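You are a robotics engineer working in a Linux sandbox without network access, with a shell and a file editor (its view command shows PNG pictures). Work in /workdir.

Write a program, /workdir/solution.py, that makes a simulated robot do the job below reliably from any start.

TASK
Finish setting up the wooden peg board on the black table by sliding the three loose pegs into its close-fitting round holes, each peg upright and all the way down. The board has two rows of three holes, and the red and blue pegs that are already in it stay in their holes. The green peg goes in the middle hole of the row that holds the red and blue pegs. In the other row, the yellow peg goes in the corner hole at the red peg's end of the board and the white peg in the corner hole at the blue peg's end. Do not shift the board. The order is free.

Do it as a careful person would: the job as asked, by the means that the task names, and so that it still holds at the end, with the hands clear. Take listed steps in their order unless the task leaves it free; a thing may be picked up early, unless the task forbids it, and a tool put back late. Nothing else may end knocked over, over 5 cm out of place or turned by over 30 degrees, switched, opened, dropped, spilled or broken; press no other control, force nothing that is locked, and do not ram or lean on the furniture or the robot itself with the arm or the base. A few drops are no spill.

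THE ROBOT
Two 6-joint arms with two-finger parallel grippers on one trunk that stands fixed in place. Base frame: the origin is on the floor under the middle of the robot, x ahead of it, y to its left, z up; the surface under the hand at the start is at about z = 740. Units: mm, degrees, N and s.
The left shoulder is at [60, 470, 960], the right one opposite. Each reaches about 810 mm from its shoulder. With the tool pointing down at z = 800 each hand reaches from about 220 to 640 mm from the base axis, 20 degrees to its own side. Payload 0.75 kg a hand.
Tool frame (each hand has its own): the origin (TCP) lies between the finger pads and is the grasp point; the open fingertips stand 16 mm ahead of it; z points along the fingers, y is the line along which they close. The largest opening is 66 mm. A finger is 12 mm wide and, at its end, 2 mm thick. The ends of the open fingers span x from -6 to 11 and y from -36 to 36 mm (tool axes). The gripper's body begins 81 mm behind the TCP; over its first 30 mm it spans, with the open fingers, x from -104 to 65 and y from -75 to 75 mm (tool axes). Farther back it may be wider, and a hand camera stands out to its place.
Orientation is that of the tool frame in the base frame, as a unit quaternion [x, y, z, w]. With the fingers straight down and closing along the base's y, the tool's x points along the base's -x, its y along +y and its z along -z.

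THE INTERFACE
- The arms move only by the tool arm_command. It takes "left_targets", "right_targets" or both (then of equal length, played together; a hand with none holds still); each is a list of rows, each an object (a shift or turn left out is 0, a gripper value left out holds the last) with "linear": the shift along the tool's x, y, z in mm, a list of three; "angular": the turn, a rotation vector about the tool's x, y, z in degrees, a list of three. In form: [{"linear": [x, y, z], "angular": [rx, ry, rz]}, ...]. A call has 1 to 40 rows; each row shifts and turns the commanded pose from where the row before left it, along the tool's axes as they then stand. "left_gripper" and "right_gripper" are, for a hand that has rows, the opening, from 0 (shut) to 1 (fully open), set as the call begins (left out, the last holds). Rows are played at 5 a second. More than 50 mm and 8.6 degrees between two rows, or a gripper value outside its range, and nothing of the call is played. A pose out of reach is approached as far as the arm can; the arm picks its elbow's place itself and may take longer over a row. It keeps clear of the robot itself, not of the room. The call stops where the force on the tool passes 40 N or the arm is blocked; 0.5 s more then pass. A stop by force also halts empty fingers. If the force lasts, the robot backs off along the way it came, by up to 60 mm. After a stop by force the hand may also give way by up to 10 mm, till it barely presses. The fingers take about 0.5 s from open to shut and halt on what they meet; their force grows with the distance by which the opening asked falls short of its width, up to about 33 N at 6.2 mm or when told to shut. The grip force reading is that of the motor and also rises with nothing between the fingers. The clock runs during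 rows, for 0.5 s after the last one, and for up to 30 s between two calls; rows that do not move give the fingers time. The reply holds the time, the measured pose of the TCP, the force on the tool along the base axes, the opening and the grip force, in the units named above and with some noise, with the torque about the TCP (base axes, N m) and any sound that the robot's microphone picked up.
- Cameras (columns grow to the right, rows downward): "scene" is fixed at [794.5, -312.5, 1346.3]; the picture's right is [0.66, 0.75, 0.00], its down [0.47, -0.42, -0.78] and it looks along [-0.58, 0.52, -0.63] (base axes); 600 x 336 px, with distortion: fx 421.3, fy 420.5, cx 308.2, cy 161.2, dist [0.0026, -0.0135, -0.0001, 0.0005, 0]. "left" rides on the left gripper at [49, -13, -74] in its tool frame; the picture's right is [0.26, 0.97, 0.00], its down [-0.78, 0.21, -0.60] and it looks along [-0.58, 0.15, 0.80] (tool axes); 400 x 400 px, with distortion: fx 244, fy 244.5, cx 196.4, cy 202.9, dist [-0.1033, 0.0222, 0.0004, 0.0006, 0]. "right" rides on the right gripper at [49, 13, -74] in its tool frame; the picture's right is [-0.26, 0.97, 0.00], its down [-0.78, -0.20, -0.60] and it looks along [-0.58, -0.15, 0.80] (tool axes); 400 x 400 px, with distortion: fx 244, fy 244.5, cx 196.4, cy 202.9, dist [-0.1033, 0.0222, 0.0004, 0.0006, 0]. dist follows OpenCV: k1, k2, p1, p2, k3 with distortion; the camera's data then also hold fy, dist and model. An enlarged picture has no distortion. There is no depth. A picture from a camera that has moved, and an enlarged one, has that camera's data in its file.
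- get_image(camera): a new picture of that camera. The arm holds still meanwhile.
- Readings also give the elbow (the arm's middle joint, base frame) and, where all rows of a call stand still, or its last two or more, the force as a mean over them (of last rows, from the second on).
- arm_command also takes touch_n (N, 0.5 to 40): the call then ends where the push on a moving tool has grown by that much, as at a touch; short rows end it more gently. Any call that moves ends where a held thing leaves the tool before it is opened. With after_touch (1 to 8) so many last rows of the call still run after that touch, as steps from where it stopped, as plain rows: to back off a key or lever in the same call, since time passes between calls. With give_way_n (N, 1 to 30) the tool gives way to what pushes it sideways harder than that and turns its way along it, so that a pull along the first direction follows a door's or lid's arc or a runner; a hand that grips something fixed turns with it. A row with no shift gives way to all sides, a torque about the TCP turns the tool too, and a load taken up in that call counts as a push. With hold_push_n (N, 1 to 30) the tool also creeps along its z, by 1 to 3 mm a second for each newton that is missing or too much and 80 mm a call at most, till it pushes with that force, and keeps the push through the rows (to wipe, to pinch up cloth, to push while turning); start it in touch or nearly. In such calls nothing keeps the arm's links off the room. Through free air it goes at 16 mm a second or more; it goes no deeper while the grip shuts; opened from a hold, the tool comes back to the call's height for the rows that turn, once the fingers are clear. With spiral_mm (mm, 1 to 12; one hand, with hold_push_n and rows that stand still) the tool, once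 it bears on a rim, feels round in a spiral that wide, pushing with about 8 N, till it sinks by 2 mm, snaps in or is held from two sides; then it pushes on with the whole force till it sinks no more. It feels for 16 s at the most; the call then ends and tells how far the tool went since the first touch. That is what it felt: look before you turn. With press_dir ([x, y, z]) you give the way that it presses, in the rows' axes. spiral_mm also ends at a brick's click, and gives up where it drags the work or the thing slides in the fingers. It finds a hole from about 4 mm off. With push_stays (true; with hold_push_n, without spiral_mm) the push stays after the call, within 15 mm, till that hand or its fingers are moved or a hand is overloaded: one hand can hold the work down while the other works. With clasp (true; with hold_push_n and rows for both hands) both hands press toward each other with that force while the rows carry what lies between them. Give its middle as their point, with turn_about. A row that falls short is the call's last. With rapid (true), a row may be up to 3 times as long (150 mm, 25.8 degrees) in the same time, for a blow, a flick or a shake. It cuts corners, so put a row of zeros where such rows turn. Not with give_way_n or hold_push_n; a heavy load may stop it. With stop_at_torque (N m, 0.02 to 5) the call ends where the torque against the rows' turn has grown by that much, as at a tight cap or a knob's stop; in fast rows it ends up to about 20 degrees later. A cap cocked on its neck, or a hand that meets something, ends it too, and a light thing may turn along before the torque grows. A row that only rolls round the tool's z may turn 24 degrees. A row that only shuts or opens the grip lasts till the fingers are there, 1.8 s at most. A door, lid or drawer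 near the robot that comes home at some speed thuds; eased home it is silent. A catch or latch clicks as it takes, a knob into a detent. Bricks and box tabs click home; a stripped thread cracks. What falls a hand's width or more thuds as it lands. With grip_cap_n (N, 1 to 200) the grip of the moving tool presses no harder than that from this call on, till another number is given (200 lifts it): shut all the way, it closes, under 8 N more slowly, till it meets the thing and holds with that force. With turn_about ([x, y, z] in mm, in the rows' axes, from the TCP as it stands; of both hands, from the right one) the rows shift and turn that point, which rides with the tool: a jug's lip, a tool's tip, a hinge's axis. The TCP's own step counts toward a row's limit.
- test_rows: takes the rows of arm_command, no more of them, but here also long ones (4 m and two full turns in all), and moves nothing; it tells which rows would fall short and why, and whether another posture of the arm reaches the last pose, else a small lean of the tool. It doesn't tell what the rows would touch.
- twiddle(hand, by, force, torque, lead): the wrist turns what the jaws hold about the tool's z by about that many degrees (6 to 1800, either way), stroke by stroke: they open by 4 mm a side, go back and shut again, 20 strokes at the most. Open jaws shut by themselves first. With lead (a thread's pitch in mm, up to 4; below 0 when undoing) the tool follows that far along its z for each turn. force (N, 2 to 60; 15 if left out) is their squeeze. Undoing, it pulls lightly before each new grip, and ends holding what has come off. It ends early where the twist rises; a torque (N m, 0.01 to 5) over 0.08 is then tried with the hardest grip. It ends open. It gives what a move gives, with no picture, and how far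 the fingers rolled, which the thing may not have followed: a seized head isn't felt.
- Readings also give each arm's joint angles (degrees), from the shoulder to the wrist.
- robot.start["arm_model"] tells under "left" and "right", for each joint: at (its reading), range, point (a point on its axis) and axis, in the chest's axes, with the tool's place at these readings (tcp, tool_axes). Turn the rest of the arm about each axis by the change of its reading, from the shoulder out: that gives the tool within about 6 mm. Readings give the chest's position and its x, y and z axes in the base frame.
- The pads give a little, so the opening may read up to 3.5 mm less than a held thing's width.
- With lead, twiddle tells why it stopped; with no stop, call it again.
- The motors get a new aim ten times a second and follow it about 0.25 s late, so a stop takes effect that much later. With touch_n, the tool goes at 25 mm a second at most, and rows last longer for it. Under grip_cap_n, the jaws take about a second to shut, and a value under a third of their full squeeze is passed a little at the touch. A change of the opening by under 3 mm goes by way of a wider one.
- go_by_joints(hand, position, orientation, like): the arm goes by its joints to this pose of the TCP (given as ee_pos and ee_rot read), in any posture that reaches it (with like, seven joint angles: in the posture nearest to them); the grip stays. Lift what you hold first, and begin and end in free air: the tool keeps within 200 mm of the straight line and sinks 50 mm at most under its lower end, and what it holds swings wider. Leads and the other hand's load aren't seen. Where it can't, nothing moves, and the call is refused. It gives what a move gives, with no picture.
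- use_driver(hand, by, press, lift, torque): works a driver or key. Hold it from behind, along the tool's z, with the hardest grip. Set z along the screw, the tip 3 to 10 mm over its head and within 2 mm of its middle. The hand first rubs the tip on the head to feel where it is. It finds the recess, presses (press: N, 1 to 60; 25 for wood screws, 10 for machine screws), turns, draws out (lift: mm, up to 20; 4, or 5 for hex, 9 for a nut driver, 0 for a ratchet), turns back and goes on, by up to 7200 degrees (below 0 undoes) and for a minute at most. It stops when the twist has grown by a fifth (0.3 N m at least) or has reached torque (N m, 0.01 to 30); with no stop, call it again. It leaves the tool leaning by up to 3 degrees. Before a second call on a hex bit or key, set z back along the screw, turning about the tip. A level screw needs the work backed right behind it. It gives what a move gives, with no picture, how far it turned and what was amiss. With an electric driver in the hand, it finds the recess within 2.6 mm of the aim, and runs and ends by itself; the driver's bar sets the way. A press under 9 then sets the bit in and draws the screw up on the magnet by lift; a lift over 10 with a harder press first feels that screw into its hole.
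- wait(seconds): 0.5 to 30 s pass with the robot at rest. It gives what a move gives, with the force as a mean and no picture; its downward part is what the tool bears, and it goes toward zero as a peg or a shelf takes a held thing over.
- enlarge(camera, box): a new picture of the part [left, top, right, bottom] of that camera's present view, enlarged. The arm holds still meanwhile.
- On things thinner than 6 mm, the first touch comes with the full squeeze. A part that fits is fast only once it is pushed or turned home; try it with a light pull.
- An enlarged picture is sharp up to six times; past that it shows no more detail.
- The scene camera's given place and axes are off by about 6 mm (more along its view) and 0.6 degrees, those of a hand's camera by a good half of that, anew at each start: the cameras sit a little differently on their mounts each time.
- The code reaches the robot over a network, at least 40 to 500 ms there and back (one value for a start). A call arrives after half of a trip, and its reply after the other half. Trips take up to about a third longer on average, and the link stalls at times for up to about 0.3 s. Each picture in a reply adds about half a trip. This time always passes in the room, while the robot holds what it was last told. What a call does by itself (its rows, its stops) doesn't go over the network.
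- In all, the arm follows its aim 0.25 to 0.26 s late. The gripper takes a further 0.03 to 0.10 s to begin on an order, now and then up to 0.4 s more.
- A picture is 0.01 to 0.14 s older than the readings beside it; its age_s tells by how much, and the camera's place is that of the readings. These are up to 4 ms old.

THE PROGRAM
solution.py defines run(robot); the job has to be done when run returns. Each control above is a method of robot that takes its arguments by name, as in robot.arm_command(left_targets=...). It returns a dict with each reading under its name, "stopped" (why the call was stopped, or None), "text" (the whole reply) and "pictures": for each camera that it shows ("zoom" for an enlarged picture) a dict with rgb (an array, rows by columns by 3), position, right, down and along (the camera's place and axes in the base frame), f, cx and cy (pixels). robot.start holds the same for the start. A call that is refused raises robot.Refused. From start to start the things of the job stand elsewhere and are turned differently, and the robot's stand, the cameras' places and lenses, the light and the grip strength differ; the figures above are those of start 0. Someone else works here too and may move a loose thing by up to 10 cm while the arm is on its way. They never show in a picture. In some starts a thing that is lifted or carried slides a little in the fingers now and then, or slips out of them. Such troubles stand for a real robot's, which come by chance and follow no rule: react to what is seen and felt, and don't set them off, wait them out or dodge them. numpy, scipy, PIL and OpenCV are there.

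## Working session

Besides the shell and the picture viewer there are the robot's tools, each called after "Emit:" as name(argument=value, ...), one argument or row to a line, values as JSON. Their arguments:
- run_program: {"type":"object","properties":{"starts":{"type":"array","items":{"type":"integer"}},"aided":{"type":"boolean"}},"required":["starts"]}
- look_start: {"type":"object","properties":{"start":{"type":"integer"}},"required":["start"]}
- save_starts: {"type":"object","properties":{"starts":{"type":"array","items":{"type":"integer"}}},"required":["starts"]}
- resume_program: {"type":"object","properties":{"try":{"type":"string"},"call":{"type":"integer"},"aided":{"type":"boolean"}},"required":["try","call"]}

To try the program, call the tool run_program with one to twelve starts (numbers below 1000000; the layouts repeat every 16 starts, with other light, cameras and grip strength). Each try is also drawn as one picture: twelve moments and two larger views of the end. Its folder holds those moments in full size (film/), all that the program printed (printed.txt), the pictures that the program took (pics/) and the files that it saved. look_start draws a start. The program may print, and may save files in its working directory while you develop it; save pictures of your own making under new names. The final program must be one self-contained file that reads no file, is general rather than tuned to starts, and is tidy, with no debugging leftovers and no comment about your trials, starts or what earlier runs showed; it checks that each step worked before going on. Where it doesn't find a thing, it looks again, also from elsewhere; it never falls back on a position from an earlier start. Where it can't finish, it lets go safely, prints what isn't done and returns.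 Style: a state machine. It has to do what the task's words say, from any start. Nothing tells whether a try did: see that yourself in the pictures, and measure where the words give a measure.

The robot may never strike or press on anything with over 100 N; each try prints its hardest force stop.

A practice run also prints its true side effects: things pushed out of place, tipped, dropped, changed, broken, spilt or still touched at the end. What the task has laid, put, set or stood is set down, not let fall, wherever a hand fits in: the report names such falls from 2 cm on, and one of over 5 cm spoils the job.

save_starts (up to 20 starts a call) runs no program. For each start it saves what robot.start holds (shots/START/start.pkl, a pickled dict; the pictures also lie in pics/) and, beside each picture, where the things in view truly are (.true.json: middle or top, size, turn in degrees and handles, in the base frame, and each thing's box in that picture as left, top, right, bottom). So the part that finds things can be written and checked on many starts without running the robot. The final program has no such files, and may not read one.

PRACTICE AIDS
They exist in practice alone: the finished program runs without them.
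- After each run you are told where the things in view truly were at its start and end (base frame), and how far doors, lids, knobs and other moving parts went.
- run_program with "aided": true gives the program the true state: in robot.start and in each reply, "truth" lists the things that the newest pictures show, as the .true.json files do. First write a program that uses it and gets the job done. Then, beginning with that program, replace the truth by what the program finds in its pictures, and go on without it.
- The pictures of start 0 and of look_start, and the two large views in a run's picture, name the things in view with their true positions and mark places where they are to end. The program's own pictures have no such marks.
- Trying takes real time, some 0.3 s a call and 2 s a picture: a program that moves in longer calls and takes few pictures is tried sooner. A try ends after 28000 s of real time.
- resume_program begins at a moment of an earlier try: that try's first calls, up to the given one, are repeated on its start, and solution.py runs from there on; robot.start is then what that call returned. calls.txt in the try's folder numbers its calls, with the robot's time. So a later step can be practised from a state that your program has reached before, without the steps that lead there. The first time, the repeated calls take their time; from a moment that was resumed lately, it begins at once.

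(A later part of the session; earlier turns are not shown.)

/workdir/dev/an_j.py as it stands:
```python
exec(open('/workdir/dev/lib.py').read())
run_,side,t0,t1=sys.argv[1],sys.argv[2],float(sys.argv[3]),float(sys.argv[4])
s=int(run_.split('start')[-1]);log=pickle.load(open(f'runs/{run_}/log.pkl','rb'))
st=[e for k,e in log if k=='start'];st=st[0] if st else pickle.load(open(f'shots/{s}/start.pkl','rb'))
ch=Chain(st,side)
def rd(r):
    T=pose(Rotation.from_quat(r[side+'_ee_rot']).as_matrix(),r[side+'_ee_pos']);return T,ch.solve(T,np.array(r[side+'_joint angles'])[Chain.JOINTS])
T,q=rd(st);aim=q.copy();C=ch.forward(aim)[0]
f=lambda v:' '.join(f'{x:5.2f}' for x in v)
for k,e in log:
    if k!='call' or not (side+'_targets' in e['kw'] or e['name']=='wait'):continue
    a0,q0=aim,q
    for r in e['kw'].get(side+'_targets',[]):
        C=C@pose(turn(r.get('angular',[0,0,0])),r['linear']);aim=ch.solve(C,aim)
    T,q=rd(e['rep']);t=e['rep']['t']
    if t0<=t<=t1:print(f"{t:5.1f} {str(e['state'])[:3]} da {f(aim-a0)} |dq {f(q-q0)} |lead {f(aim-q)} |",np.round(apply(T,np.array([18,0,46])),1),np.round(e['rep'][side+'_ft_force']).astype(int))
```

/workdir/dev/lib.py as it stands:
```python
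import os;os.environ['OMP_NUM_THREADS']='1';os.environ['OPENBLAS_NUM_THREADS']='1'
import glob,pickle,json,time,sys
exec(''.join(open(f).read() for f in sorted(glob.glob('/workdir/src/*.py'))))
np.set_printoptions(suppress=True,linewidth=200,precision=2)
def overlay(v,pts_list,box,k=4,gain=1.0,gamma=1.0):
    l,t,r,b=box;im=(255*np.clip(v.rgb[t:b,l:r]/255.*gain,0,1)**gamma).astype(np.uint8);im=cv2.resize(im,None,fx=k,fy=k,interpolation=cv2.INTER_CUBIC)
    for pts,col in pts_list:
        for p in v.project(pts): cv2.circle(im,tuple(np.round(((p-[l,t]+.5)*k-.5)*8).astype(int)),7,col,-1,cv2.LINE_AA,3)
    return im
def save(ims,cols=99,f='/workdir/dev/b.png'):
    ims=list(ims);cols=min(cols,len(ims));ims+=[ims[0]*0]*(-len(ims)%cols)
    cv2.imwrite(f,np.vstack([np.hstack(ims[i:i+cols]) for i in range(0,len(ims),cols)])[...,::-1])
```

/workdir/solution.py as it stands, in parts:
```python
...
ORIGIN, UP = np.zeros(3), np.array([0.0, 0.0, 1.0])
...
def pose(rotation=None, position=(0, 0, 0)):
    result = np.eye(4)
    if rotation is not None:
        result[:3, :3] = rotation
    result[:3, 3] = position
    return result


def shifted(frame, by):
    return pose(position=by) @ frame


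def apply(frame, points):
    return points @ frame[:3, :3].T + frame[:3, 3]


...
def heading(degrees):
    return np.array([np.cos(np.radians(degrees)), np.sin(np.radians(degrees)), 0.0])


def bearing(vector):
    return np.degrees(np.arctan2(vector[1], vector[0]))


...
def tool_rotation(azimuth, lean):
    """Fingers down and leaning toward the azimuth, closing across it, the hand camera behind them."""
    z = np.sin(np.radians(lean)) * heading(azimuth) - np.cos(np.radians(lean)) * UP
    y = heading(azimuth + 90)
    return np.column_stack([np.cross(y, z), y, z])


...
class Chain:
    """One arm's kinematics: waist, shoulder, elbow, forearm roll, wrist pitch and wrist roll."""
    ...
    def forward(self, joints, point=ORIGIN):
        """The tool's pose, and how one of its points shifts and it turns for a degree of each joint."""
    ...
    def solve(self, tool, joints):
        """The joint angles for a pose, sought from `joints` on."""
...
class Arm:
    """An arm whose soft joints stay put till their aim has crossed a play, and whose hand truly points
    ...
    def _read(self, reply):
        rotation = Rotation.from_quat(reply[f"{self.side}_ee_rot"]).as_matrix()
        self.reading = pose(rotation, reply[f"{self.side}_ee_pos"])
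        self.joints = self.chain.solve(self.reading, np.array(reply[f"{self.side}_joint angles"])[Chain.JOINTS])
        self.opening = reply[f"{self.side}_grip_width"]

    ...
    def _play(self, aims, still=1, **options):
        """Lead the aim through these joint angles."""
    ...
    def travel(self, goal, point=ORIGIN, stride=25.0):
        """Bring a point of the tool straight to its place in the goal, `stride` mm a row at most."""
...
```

```bash
cd /workdir && python3 dev/an_j.py 007_start0 right 0 163 | sed 's/ -0.00/  0.00/g' | awk -F'|' '{print substr($1,1,10) "|" $2 "|" $3 "|" $4}'; python3 - <<'EOF'
import pickle
log=pickle.load(open('/workdir/runs/007_start0/log.pkl','rb'))
for k,e in log[3:22]:
    r=e['rep'];print(r['right_ee_pos'],r['right_ee_rot'],r['right_joint angles'])
EOF
```

```text
 11.9 Non |dq  0.67 14.48 -0.75 -0.33 -29.29 -53.72 |lead  0.10  0.75 -0.18  0.16 -0.32 -0.06 | [397.2  -2.5 849.8] [ -8 -11   2]
 13.3 Non |dq -0.39  2.24  3.91  0.49 -5.95 -0.31 |lead  0.16  0.90  0.34 -0.07 -0.47  0.55 | [397.9  -5.1 809.1] [2 4 6]
 14.6 wai |dq  0.01  0.10 -0.12 -0.06  0.17  0.03 |lead  0.16  0.79  0.46 -0.01 -0.63  0.52 | [397.9  -5.5 808.7] [2 3 6]
 15.9 wai |dq -0.05 -0.07  0.25  0.02 -0.18 -0.06 |lead  0.21  0.86  0.21 -0.03 -0.46  0.58 | [398.   -6.2 808.1] [2 2 4]
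 17.1 wai |dq -0.03  0.07 -0.04  0.07  0.08 -0.06 |lead  0.24  0.79  0.26 -0.10 -0.53  0.64 | [397.9  -6.4 807.6] [0 2 4]
 18.4 wai |dq  0.02  0.04  0.03  0.00 -0.07  0.02 |lead  0.23  0.75  0.23 -0.09 -0.47  0.63 | [397.8  -6.3 807.1] [0 1 5]
 19.7 wai |dq -0.01 -0.01  0.09  0.00 -0.09 -0.01 |lead  0.24  0.76  0.14 -0.10 -0.38  0.64 | [397.8  -6.5 806.7] [0 1 3]
 21.0 wai |dq -0.02  0.08 -0.14  0.07  0.16 -0.05 |lead  0.26  0.68  0.28 -0.16 -0.54  0.69 | [397.7  -6.6 806.6] [-3 -4  4]
 22.2 wai |dq  0.06 -0.01  0.08 -0.22 -0.12  0.32 |lead  0.19  0.69  0.19  0.06 -0.42  0.37 | [397.8  -6.6 806.3] [-3 -4  3]
 23.5 wai |dq  0.00 -0.04  0.13  0.00 -0.09  0.00 |lead  0.19  0.73  0.06  0.06 -0.33  0.37 | [397.6  -6.8 806. ] [-3 -4  3]
 24.5 sti |dq  0.00  0.01  0.01  0.00 -0.03  0.00 |lead  0.19  0.72  0.05  0.06 -0.30  0.37 | [397.6  -6.8 805.8] [-3 -4  2]
 25.5 sti |dq -0.01 -0.01  0.04  0.00 -0.03 -0.01 |lead  0.19  0.73  0.01  0.06 -0.27  0.37 | [397.6  -6.9 805.7] [-4 -4  3]
 26.5 sti |dq -0.08  0.12 -0.20  0.26  0.24 -0.19 |lead  0.27  0.61  0.21 -0.21 -0.51  0.56 | [397.4  -6.9 805.5] [-3 -4  3]
 27.5 sti |dq -0.02  0.01  0.02  0.00 -0.03 -0.02 |lead  0.29  0.60  0.19 -0.21 -0.48  0.58 | [397.5  -7.  805.3] [-3 -4  2]
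 28.4 sti |dq  0.00 -0.02  0.07  0.00 -0.05  0.00 |lead  0.28  0.62  0.12 -0.21 -0.43  0.58 | [397.4  -7.1 805.1] [-3 -4  3]
 29.4 sti |dq  0.00  0.01  0.01  0.00 -0.01  0.00 |lead  0.28  0.61  0.11 -0.21 -0.41  0.58 | [397.4  -7.1 805. ] [-3 -3  3]
 30.4 sti |dq  0.00  0.01  0.01  0.00 -0.03  0.00 |lead  0.28  0.60  0.10 -0.21 -0.39  0.58 | [397.4  -7.1 804.8] [-3 -4  2]
 31.4 sti |dq  0.01  0.02 -0.03  0.00  0.02  0.01 |lead  0.28  0.58  0.13 -0.21 -0.40  0.57 | [397.4  -7.  804.8] [-2 -4  3]
 33.8 st8 |dq -0.01  0.01  0.06  0.00 -0.07 -0.01 |lead  0.28  0.57  0.07 -0.21 -0.33  0.58 | [397.4  -7.1 804.4] [-2 -4  2]
 36.1 st8 |dq  0.02  0.08 -0.08 -0.11  0.06 -0.03 |lead  0.26  0.49  0.15 -0.10 -0.39  0.61 | [397.6  -7.2 804. ] [-3 -4  2]
 38.5 st8 |dq -0.01  0.00  0.05  0.00 -0.06 -0.01 |lead  0.27  0.48  0.10 -0.10 -0.33  0.62 | [397.6  -7.3 803.7] [-3 -4  3]
 40.9 st8 |dq  0.00  0.00  0.08  0.00 -0.08  0.00 |lead  0.26  0.48  0.02 -0.10 -0.25  0.61 | [397.5  -7.4 803.3] [-2 -3  2]
 41.9 tin |dq -0.01  0.00  0.05  0.00 -0.04 -0.01 |lead  0.27  0.49 -0.03 -0.10 -0.21  0.62 | [397.5  -7.5 803.1] [-4 -4  1]
 42.9 tin |dq  0.00  0.01  0.01  0.00 -0.01  0.00 |lead  0.27  0.48 -0.04 -0.10 -0.19  0.62 | [397.5  -7.5 803. ] [-1 -4  2]
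 43.9 tin |dq -0.02  0.08 -0.14  0.07  0.16 -0.05 |lead  0.29  0.40  0.10 -0.17 -0.36  0.67 | [397.4  -7.5 802.9] [-2 -3  2]
 44.8 tin |dq  0.00  0.01  0.01  0.00 -0.01  0.00 |lead  0.29  0.40  0.10 -0.17 -0.34  0.67 | [397.4  -7.5 802.8] [-2 -3  3]
 45.8 tin |dq  0.00  0.00  0.00  0.00  0.00  0.00 |lead  0.29  0.40  0.10 -0.17 -0.34  0.67 | [397.4  -7.5 802.8] [-3 -3  3]
 46.8 tin |dq  0.01 -0.01  0.03  0.00 -0.02  0.01 |lead  0.28  0.40  0.07 -0.16 -0.32  0.66 | [397.3  -7.5 802.7] [-2 -3  2]
 47.8 tin |dq  0.00  0.01  0.01  0.00 -0.01  0.00 |lead  0.28  0.39  0.06 -0.16 -0.30  0.66 | [397.3  -7.5 802.6] [-2 -4  2]
 48.8 tin |dq -0.01 -0.01  0.04  0.00 -0.03 -0.01 |lead  0.29  0.40  0.02 -0.17 -0.27  0.67 | [397.3  -7.6 802.5] [-3 -3  2]
 49.8 tin |dq  0.00  0.01  0.01  0.00 -0.01  0.00 |lead  0.29  0.40  0.01 -0.17 -0.26  0.67 | [397.3  -7.6 802.4] [-2 -2  2]
 50.8 tin |dq  0.00  0.01  0.01  0.00 -0.01  0.00 |lead  0.29  0.39  0.01 -0.17 -0.25  0.67 | [397.3  -7.6 802.3] [-2 -3  2]
 51.8 y.5 |dq  0.05  0.02 -0.01 -0.03 -0.01  0.17 |lead  0.29  0.37  0.02 -0.15 -0.23  0.56 | [397.   -7.3 802.2] [4 4 4]
 52.7 y.5 |dq  0.03 -0.02  0.08 -0.01 -0.06  0.03 |lead  0.32  0.40 -0.07 -0.16 -0.17  0.59 | [396.7  -7.3 802. ] [5 6 4]
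 53.9 y.5 |dq  0.07  0.02  0.00 -0.02 -0.02  0.08 |lead  0.30  0.38 -0.07 -0.16 -0.15  0.58 | [396.2  -6.9 801.8] [4 6 3]
 54.9 y.5 |dq  0.07  0.02  0.00 -0.02 -0.02  0.08 |lead  0.29  0.36 -0.07 -0.15 -0.12  0.56 | [395.7  -6.5 801.6] [5 6 4]
 55.8 y.5 |dq  0.02  0.05 -0.02  0.06  0.08 -0.01 |lead  0.33  0.31 -0.05 -0.22 -0.20  0.63 | [395.2  -6.6 801.2] [5 4 3]
 56.8 y.5 |dq  0.13 -0.03  0.07 -0.04 -0.04  0.15 |lead  0.25  0.34 -0.12 -0.20 -0.16  0.54 | [394.1  -6.  801.1] [-2 -4  2]
 57.8 y.5 |dq  0.02  0.01  0.00  0.00 -0.01  0.02 |lead  0.29  0.33 -0.12 -0.21 -0.15  0.58 | [394.   -5.9 801. ] [-2 -3  1]
 58.8 y.5 |dq  0.21  0.10 -0.10 -0.06  0.00  0.24 |lead  0.13  0.23 -0.02 -0.17 -0.15  0.41 | [392.6  -4.5 800.6] [-4 -7  0]
 59.8 y.5 |dq  0.01 -0.01  0.02  0.00 -0.01  0.01 |lead  0.17  0.24 -0.05 -0.18 -0.14  0.46 | [392.5  -4.5 800.6] [-3 -6  1]
 60.7 y.5 |dq  0.07 -0.01 -0.03 -0.02  0.03  0.08 |lead  0.16  0.25 -0.02 -0.18 -0.17  0.44 | [392.   -4.1 800.8] [-3 -6  0]
 62.0 wai |dq  0.01  0.02 -0.03  0.00  0.02  0.01 |lead  0.15  0.23  0.01 -0.17 -0.18  0.43 | [392.   -4.  800.8] [-4 -6  1]
 63.3 wai |dq  0.01 -0.01  0.02  0.00 -0.01  0.01 |lead  0.14  0.25 -0.02 -0.17 -0.17  0.42 | [391.9  -4.  800.8] [-4 -7  0]
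 64.6 wai |dq  0.01  0.02 -0.03  0.00  0.02  0.01 |lead  0.14  0.23  0.02 -0.17 -0.19  0.42 | [391.9  -3.9 800.8] [-4 -5 -1]
 65.8 wai |dq  0.02  0.01  0.00  0.00 -0.01  0.02 |lead  0.12  0.22  0.02 -0.16 -0.18  0.40 | [391.8  -3.8 800.7] [-2 -4  0]
 67.4 ry  |dq  0.00 -0.02  0.07  0.00 -0.05  0.00 |lead  0.12  0.23 -0.05 -0.16  0.07  0.40 | [391.7  -3.9 800.5] [6 7 3]
 69.1 ry  |dq  0.00 -0.02  0.05 -0.04  0.13 -0.08 |lead  0.12  0.25 -0.10 -0.11  0.15  0.47 | [391.3  -4.6 800.3] [-4 -7  0]
 70.7 ry  |dq  0.01  0.00  0.04  0.00 -0.04  0.01 |lead  0.11  0.25 -0.13 -0.11  0.38  0.46 | [391.2  -4.6 800.1] [1 0 2]
 72.2 ry  |dq  0.06  0.10 -0.16 -0.19  0.27  0.15 |lead  0.05  0.15  0.03  0.09  0.32  0.31 | [391.   -5.  799.9] [4 4 2]
 73.8 ry  |dq  0.01 -0.03  0.06  0.01  0.74  0.06 |lead  0.04  0.17 -0.04  0.09 -0.22  0.25 | [388.9  -7.8 799.3] [-11 -16  -1]
 75.4 ry  |dq  0.02  0.01  0.00  0.00 -0.01  0.02 |lead  0.02  0.16 -0.03  0.09 -0.01  0.24 | [388.8  -7.7 799.2] [5 6 3]
 77.0 ry  |dq -0.01  0.05 -0.05  0.08  0.11 -0.15 |lead  0.04  0.11  0.02  0.02  0.08  0.38 | [388.6  -7.8 798.9] [5 5 2]
 78.6 ry  |dq  0.01 -0.08  0.16 -0.12  0.07  0.58 |lead  0.03  0.19 -0.14  0.15  0.21 -0.20 | [388.1  -8.8 798.7] [-6 -9  1]
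 80.1 ry  |dq -0.01  0.09 -0.22  0.04  0.38 -0.29 |lead  0.04  0.09  0.08  0.11  0.03  0.09 | [387.9  -9.3 798.7] [-4 -6  0]
 81.7 ry  |dq  0.05  0.02  0.03 -0.13  0.00  0.10 |lead -0.01  0.07  0.05  0.24  0.23 -0.02 | [387.7  -9.5 798.3] [-3 -7  0]
 82.7 z3  |dq  0.00  0.00  0.00  0.00  0.00  0.00 |lead -0.01  0.26  0.30  0.24 -0.21 -0.01 | [387.7  -9.5 798.3] [-4 -7  3]
 83.7 z3  |dq -0.02 -0.07  0.30  0.06 -0.63 -0.05 |lead  0.02  0.52  0.25  0.19 -0.01  0.03 | [388.4  -8.6 797.8] [4 5 5]
 84.7 z3  |dq -0.01  0.14 -0.04  0.00 -0.10 -0.01 |lead  0.02  0.58  0.53  0.18 -0.35  0.04 | [388.6  -8.4 796.7] [3 4 6]
 85.6 z3  |dq  0.01  0.03  0.60 -0.02 -0.63  0.12 |lead  0.02  0.76  0.16  0.20 -0.15 -0.08 | [388.   -9.1 793.5] [0 0 5]
 86.6 z3  |dq  0.00  0.05  0.58  0.00 -0.63  0.01 |lead  0.01  0.92 -0.21  0.20  0.06 -0.08 | [387.4  -9.9 790.2] [3 6 5]
 87.6 z3  |dq  0.00  0.20 -0.13  0.00 -0.07  0.00 |lead  0.02  0.93  0.14  0.20 -0.30 -0.08 | [387.7  -9.5 789. ] [3 4 6]
 88.6 z3  |dq  0.01  0.02  0.58  0.00 -0.60  0.02 |lead  0.01  1.13 -0.24  0.21 -0.13 -0.09 | [387.  -10.3 786. ] [2 4 6]
 89.6 z3  |dq -0.03  0.57 -0.06  0.03 -0.26 -0.14 |lead  0.04  0.78  0.02  0.18 -0.29  0.05 | [386.9 -10.7 780.8] [-2 -3  6]
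 90.6 z3  |dq  0.02  0.10  0.17 -0.09 -0.64  0.17 |lead  0.01  0.90  0.03  0.27 -0.07 -0.12 | [387.7  -9.7 779.3] [3 4 6]
 91.6 z3  |dq  0.00  0.37  0.01  0.01 -0.36 -0.11 |lead  0.02  0.76  0.21  0.26 -0.12 -0.01 | [388.   -9.4 775.9] [3 3 6]
[401.4, -0.7, 857.7] [-0.452, 0.883, 0.058, 0.112] [53.9, 41.9, 0.0, 66.0, 0.2, 57.6, -0.5]
[401.5, -1.4, 857.1] [-0.452, 0.883, 0.058, 0.112] [53.9, 41.9, 0.0, 66.1, 0.2, 57.6, -0.5]
[401.5, -1.6, 856.6] [-0.452, 0.883, 0.058, 0.111] [53.9, 42.0, 0.0, 66.1, 0.2, 57.5, -0.5]
[401.4, -1.5, 856.1] [-0.452, 0.883, 0.058, 0.111] [53.9, 42.0, 0.0, 66.1, 0.2, 57.5, -0.5]
[401.4, -1.7, 855.7] [-0.452, 0.883, 0.058, 0.111] [53.8, 42.0, 0.0, 66.2, 0.3, 57.5, -0.5]
[401.4, -1.7, 855.6] [-0.452, 0.883, 0.058, 0.11] [53.8, 42.0, 0.0, 66.2, 0.3, 57.5, -0.5]
[401.4, -1.7, 855.3] [-0.451, 0.884, 0.057, 0.111] [53.8, 42.1, 0.0, 66.2, 0.3, 57.5, -0.5]
[401.2, -1.9, 855.0] [-0.451, 0.884, 0.057, 0.111] [53.8, 42.1, 0.0, 66.2, 0.3, 57.5, -0.5]
[401.2, -1.9, 854.8] [-0.451, 0.884, 0.057, 0.111] [53.8, 42.1, 0.0, 66.2, 0.3, 57.5, -0.5]
[401.2, -2.0, 854.7] [-0.451, 0.884, 0.057, 0.111] [53.8, 42.1, 0.0, 66.2, 0.3, 57.5, -0.5]
[401.2, -2.0, 854.5] [-0.451, 0.884, 0.058, 0.109] [53.8, 42.1, 0.0, 66.2, 0.3, 57.5, -0.5]
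[401.3, -2.1, 854.3] [-0.451, 0.884, 0.058, 0.109] [53.8, 42.1, 0.0, 66.2, 0.3, 57.4, -0.5]
[401.2, -2.2, 854.1] [-0.451, 0.884, 0.058, 0.109] [53.8, 42.2, 0.0, 66.2, 0.3, 57.4, -0.5]
[401.2, -2.2, 854.0] [-0.451, 0.884, 0.058, 0.109] [53.8, 42.2, 0.0, 66.2, 0.3, 57.4, -0.5]
[401.2, -2.2, 853.8] [-0.451, 0.884, 0.058, 0.109] [53.8, 42.2, 0.0, 66.2, 0.3, 57.4, -0.5]
[401.2, -2.1, 853.8] [-0.451, 0.884, 0.058, 0.109] [53.8, 42.2, 0.0, 66.2, 0.3, 57.4, -0.5]
[401.2, -2.2, 853.4] [-0.451, 0.884, 0.058, 0.109] [53.8, 42.2, 0.0, 66.2, 0.3, 57.4, -0.5]
[401.3, -2.2, 853.0] [-0.452, 0.884, 0.057, 0.109] [53.8, 42.3, 0.0, 66.2, 0.3, 57.4, -0.5]
[401.3, -2.3, 852.7] [-0.452, 0.884, 0.057, 0.109] [53.8, 42.3, 0.0, 66.3, 0.3, 57.4, -0.5]
```

```bash
cd /workdir && cat > dev/exp4.py <<'EOF'
def _run(robot):
    Arm._read0 = Arm._read
    def rd(self, reply):
        self._read0(reply); self.joints = np.array(reply[f"{self.side}_joint angles"])[Chain.JOINTS]
    Arm._read = rd
    L, A = Arm(robot, "left"), Arm(robot, "right")
    L.travel(pose(tool_rotation(0, 0), [330, 450, 1000]))
    g = np.array([400, 2, 880.]); T = pose(tool_rotation(bearing(g - A.chain.shoulder), 15), g); P = np.array([12.6, 0, 47.6])
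    A.travel(shifted(T, 40 * UP)); A.travel(T); A._play([A.joints.copy()])
    u = heading(bearing(g - A.chain.shoulder)); B = np.array([u, np.cross(UP, u), UP])
    rng = np.random.default_rng(1); q0 = A.joints.copy(); W = np.array([0, 0, 0, .7, 1, 0]); ALL = np.array([.8, 2.6, 1.4, .7, 1, 1.4])
    def err(aim): return B @ (apply(A.reading, P) - apply(A.chain.forward(aim)[0], P))
    dec = np.array([1.5, -1.3, 1.1, -.9, .75, -.6, .5, -.4, .3, -.2, 0])
    V = dict(back2=([1.2, 1.2, .6, 0], W), back1=([1.5, 1.5, 0], W), back5=([1.2, 1.2, .96, .72, .48, .24, 0], W), dec=(dec, W), dec2=(np.repeat([.9, -.7, .55, -.42, .3, -.2, 0], 2), W),
             decall=(dec, ALL), dec2all=(np.repeat([.8, -.65, .52, -.42, .3, -.2, 0], 2), ALL))
    for name, (shape, amp) in V.items():
        E = []
        for i in range(7):
            aim = q0 + rng.uniform(-.5, .5, 6) * (amp > 0) * [.4, .4, .6, 1, 1, 1]
            A._play([aim + s * amp for s in shape]); E.append(err(aim))
        E = np.array(E); print(name, "mean", E.mean(0), "sd", E.std(0).round(2).tolist(), "rad", E[:, 0], "tan", E[:, 1])
    shape0 = np.repeat([.8, -.65, .52, -.42, .3, -.2, 0], 2)
    for name, speed, ff, dith in (("v10", 2, 1, 0), ("v25", 5, 1, 0), ("v10dith", 2, 1, .5), ("v10dithall", 2, 0, -.5)):
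        o = []
        for depth in (4, 8, 14, 26):
            A._play([q0 + s * ALL for s in shape0]); p0 = apply(A.reading, P); T0 = A.chain.forward(q0)[0]
            n = max(1, round(depth / speed)); aims = []
            for k in range(1, n + 1):
                q = A.chain.solve(shifted(T0, -UP * depth * k / n), q0)
                aims.append(q + ff * np.array([0, .8, .2, 0, -.15, 0]) + (k < n) * (-1) ** k * (dith * W if dith > 0 else dith * ALL))
            A._play(aims); o.append((B @ (apply(A.reading, P) - p0)).round(1).tolist())
        print(name, o)
EOF
cat src/*.py dev/tail.py dev/exp4.py > solution.py
```

```text
(no output)
```

Emit:
run_program(
  starts=[0],
  aided=true,
)

```text
start 0: the program ran to its end; ended at 270 s after 85 calls; force stops 0; side effects: none; picture: runs/008_start0/film.png
truly, at the start (base frame, mm): wooden peg middle [518.0, -67.0, 770.0], turned -159.0 degrees; back middle hole top [448.0, 50.0, 746.0], turned -90.0 degrees; wooden peg middle [444.0, 180.0, 770.0], turned -90.0 degrees; front left hole top [400.0, 98.0, 746.0], turned -90.0 degrees; wooden peg middle [416.0, -88.0, 770.0], turned 5.0 degrees; front right hole top [400.0, 2.0, 746.0], turned -90.0 degrees; wooden peg middle [448.0, 2.0, 776.0], turned -90.0 degrees; peg board middle [424.0, 50.0, 753.0], turned -90.0 degrees; wooden peg middle [448.0, 98.0, 776.0], turned -90.0 degrees; tumbler middle [595.0, 130.0, 786.0], turned -90.0 degrees
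truly, at the end (base frame, mm): wooden peg middle [518.0, -67.0, 770.0], turned -159.0 degrees; back middle hole top [448.0, 50.0, 746.0], turned -90.0 degrees; wooden peg middle [444.0, 180.0, 770.0], turned -90.0 degrees; front left hole top [400.0, 98.0, 746.0], turned -90.0 degrees; wooden peg middle [416.0, -88.0, 770.0], turned 5.0 degrees; front right hole top [400.0, 2.0, 746.0], turned -90.0 degrees; wooden peg middle [448.0, 2.0, 776.0], turned -90.0 degrees; peg board middle [424.0, 50.0, 753.0], turned -90.0 degrees; wooden peg middle [448.0, 98.0, 776.0], turned -90.0 degrees; tumbler middle [595.0, 130.0, 786.0], turned -90.0 degrees; travel mug middle [730.0, 130.0, 816.0], turned -60.0 degrees; lid middle [730.0, 130.0, 900.0], turned -60.0 degrees; spare ball middle [690.0, 493.0, 775.0], turned -90.0 degrees; spare ball middle [684.0, 566.0, 775.0], turned -90.0 degrees
back2 mean [0.2 0.9 1.7] sd [1.04, 0.7, 0.59] rad [-2.1  0.7 -0.2  1.4  0.2  0.4  0.8] tan [0.6 0.1 0.1 1.2 2.1 1.  1.6]
back1 mean [0.1 1.4 1. ] sd [1.59, 0.49, 1.6] rad [ 2.4  1.  -2.4 -1.  -1.3  1.5  0.7] tan [1.3 1.4 2.1 0.4 1.3 1.6 1.5]
back5 mean [-1.1  1.3 -1.6] sd [1.03, 0.72, 1.83] rad [-0.2  0.8 -0.8 -1.5 -1.4 -2.5 -1.9] tan [1.9 0.4 0.7 0.4 1.2 2.4 1.8]
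dec mean [-1.5  1.3 -3.9] sd [0.44, 0.37, 0.68] rad [-1.6 -2.  -1.9 -1.6 -1.6 -1.  -0.7] tan [1.  0.6 1.7 1.6 1.6 1.2 1.4]
dec2 mean [-0.8  1.1 -2.6] sd [0.68, 0.55, 0.47] rad [-0.6 -0.8 -2.  -0.  -0.  -0.5 -1.4] tan [2.  0.4 0.9 1.  0.7 1.9 1.2]
decall mean [-0.8  0.8 -5.4] sd [1.19, 0.87, 2.23] rad [-1.7  0.  -2.8 -0.5 -1.1 -0.5  1.2] tan [ 1.4  1.7  0.3  1.2  1.6 -0.8  0.1]
dec2all mean [-1.2  0.8 -5.3] sd [1.6, 0.62, 2.23] rad [-4.  -0.8 -2.4 -0.7  1.4 -0.2 -1.8] tan [ 0.4  1.2  1.1  0.1 -0.1  1.3  1.7]
v10 [[2.1, 1.5, -1.5], [3.7, -0.6, -1.1], [2.3, -0.2, -9.0], [1.5, -0.4, -18.4]]
v25 [[0.6, -0.2, -0.4], [1.0, -0.4, -2.9], [0.8, -0.3, -7.4], [1.2, 0.1, -20.3]]
v10dith [[0.5, -0.3, -2.6], [-2.5, 0.8, -8.9], [-0.1, -0.6, -8.3], [-1.6, 2.4, -26.2]]
v10dithall [[-1.3, 1.3, -2.6], [-0.8, -0.6, -3.6], [2.7, -1.3, -5.3], [5.5, -2.6, -14.0]]
 | calls 85 pics 0 t 270 real 129
```

```bash
cd /workdir; ls; ls src dev runs; wc -l src/*.py; cat build.sh; cat src/0_head.py
```

```text
build.sh
dev
pics
runs
shots
solution.py
src
start0
dev:
an1.py
an2.py
an3.py
an_j.py
b.png
col.py
exp1.py
exp2.py
exp3.py
exp4.py
exp_base.py
extra.py
fing0.py
fing1.py
fing2.py
hands.png
kin.py
lib.py
q1.py
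rp0.py
rp1.py
rp2.py
scenes0.png
scenes1.png
t_mask.py
t_plan.py
t_scene.py
t_white.py
tail.py
vis0.py

runs:
002_start0
003_start0
005_start0
006_start0
007_start0
008_start0

src:
0_head.py
1_vision.py
2_arm.py
3_layout.py
4_job.py
  168 src/0_head.py
  406 src/1_vision.py
  217 src/2_arm.py
   95 src/3_layout.py
  356 src/4_job.py
 1242 total
#!/bin/bash
cd /workdir
if [ "$1" = final ]; then cat src/*.py > solution.py; else cat src/*.py dev/tail.py $2 > solution.py; fi
python3 -m py_compile solution.py && wc -l solution.py; rm -rf __pycache__
"""Slide the green, yellow and white pegs into their holes in the peg board.

The scene camera gives a rough map. The hand cameras then fit the outlines of peg and board, which
shows where the hand truly is, and the arm closes the rest with small joint steps. Job is the state
machine. Lengths are in mm, angles in degrees, poses are 4 x 4 matrices.
"""
import itertools

import cv2
import numpy as np
from numpy.linalg import inv, norm
from scipy.sparse.csgraph import shortest_path
from scipy.spatial.transform import Rotation

ORIGIN, UP = np.zeros(3), np.array([0.0, 0.0, 1.0])
TABLE_Z = 740.0

# A peg's frame lies in the middle of its foot, z along the peg.
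PEG_RADIUS, PEG_LENGTH, PEG_CHAMFER = 9.5, 60.0, 0.7

# The board's frame lies in the middle of its top, x toward the row of the red and blue pegs.
BOARD_HALF, BOARD_HEIGHT, BOARD_BEVEL = np.array([50.0, 75.0]), 26.0, 1.0
HOLE_RADIUS, HOLE_DEPTH, HOLE_PITCH = 10.4, 20.0, 48.0
HOLE_OF = {"red": (1, 1), "green": (1, 0), "blue": (1, -1),
           "yellow": (-1, 1), "spare": (-1, 0), "white": (-1, -1)}
FIXED, LOOSE = ("red", "blue"), ("green", "white", "yellow")

# A finger in the tool frame, y counted outward from its pad: the corners of the edges that the hand
# camera sees, those edges (from, to, samples), and the corners of its bulk.
FINGER_CORNERS = np.array([[7.8, 0.7, 18.0], [-1.6, -0.1, 15.9], [-20.4, 5.2, -34.3], [13.4, 15.1, -11.6],
                           [1.8, 1.8, -2.1], [-17.9, 7.4, -55.2], [4.8, 2.8, -14.5]])
FINGER_EDGES = ((1, 2, 32), (0, 1, 8), (0, 3, 32), (4, 5, 24), (4, 6, 16))
FINGER_BULK = np.array([[7.8, 0.7, 18.0], [-1.6, -0.1, 15.9], [-30.0, 7.5, -60.0], [20.0, 32.0, -45.0],
                        [24.0, 4.0, -45.0], [-30.0, 38.0, -60.0]])
PINCH = np.array([2.0, 0.0, 8.0])
FULL_OPENING, PICK_OPENING, PLACE_OPENING = 66.0, 42.0, 31.0

WORK_AREA = np.array([[190.0, -520.0], [720.0, 520.0]])
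SHELF_EDGE = np.array([195.0, 835.0])
HOLD_HEIGHT, HOVER_GAP, ROUTE_GAP, LEAST_SPARE_REACH = 41.0, 6.0, 40.0, 16.0
CARRY_Z, TURNING_Z, FREE_Z = TABLE_Z + BOARD_HEIGHT + 18.0, 860.0, 880.0
MOST_STATES, MOST_MISHAPS = 240, 12
LEANS = (10, 15, 20, 25, 30, 35)


# ---------------------------------------------------------------- geometry

def unit(v):
    return v / norm(v, axis=-1, keepdims=True)


def pose(rotation=None, position=(0, 0, 0)):
    result = np.eye(4)
    if rotation is not None:
        result[:3, :3] = rotation
    result[:3, 3] = position
    return result


def shifted(frame, by):
    return pose(position=by) @ frame


def apply(frame, points):
    return points @ frame[:3, :3].T + frame[:3, 3]


def turn(vector):
    return cv2.Rodrigues(np.radians(np.array(vector, float)))[0]


def turn_vector(rotation):
    return Rotation.from_matrix(rotation).as_rotvec(degrees=True)


def squared_up(columns):
    """The rotation whose axes are nearest to these."""
    return Rotation.from_matrix(np.column_stack(columns)).as_matrix()


def difference(goal, frame, point=ORIGIN):
    """The shift of a frame's point and the turn that bring it to the goal, in base axes."""
    return np.append(apply(goal, point) - apply(frame, point), turn_vector(goal[:3, :3] @ frame[:3, :3].T))


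def turn_onto(a, b):
    """The smallest rotation that takes direction a to direction b."""
    return Rotation.align_vectors([b], [a])[0].as_matrix()


def angle_between(a, b):
    return np.degrees(np.arccos(np.clip(unit(a) @ unit(b), -1, 1)))


def wrapped(degrees):
    return (degrees + 180) % 360 - 180


def heading(degrees):
    return np.array([np.cos(np.radians(degrees)), np.sin(np.radians(degrees)), 0.0])


def bearing(vector):
    return np.degrees(np.arctan2(vector[1], vector[0]))


def ring(radius, count, z=0.0):
    return np.array([radius * heading(a) + z * UP for a in np.arange(count) * 360 / count])


def grid(*axes):
    return np.stack(np.meshgrid(*axes, indexing="ij"), -1).reshape(-1, len(axes))


def span(reach, step):
    return np.arange(-reach, reach + step / 2, step)


def tool_rotation(azimuth, lean):
    """Fingers down and leaning toward the azimuth, closing across it, the hand camera behind them."""
    z = np.sin(np.radians(lean)) * heading(azimuth) - np.cos(np.radians(lean)) * UP
    y = heading(azimuth + 90)
    return np.column_stack([np.cross(y, z), y, z])


def placing(rotation, point, at):
    """The pose of that rotation which brings one of its points to a place."""
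    return pose(rotation, at - rotation @ point)


def peg_body(start=0.0):
    slim = PEG_RADIUS - PEG_CHAMFER
    return np.vstack([ring(slim, 48, start), ring(PEG_RADIUS, 48, start + PEG_CHAMFER),
                      ring(PEG_RADIUS, 48, PEG_LENGTH - PEG_CHAMFER), ring(slim, 48, PEG_LENGTH)])


PEG, SEATED_PEG = peg_body(), peg_body(HOLE_DEPTH)
PEG_MIDDLE = UP * PEG_LENGTH / 2
BOARD = grid([-1, 1], [-1, 1], [-1, 0]) * [*BOARD_HALF, BOARD_HEIGHT]
FINGER_POINTS = np.vstack([np.linspace(a, b, 8) for a, b in itertools.combinations(FINGER_BULK, 2)])
PALM_POINTS = grid(np.linspace(-104, 65, 13), np.linspace(-75, 75, 11), [-81, -111])


class Board:
    """The board's pose, and the side (+1 or -1 along its y) on which the red peg stands."""

    def __init__(self, frame, red_side):
        self.frame, self.red_side = frame, red_side

    def moved(self, frame):
        return Board(frame, self.red_side)

    def hole(self, name):
        """The middle of a hole's rim, in the board's frame."""
        row, column = HOLE_OF[name]
        return HOLE_PITCH * np.array([row / 2, column * self.red_side, 0.0])

    def mouth(self, name):
        return apply(self.frame, self.hole(name))

    def seat(self, name):
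        """The pose of a peg that is all the way down in that hole."""
        return self.frame @ pose(position=self.hole(name) - HOLE_DEPTH * UP)

    def distance(self, points):
        """How far points lie outside the board's outline."""
        local = np.abs(apply(inv(self.frame), points)[..., :2])
        return norm(np.maximum(local - BOARD_HALF, 0), axis=-1)
```

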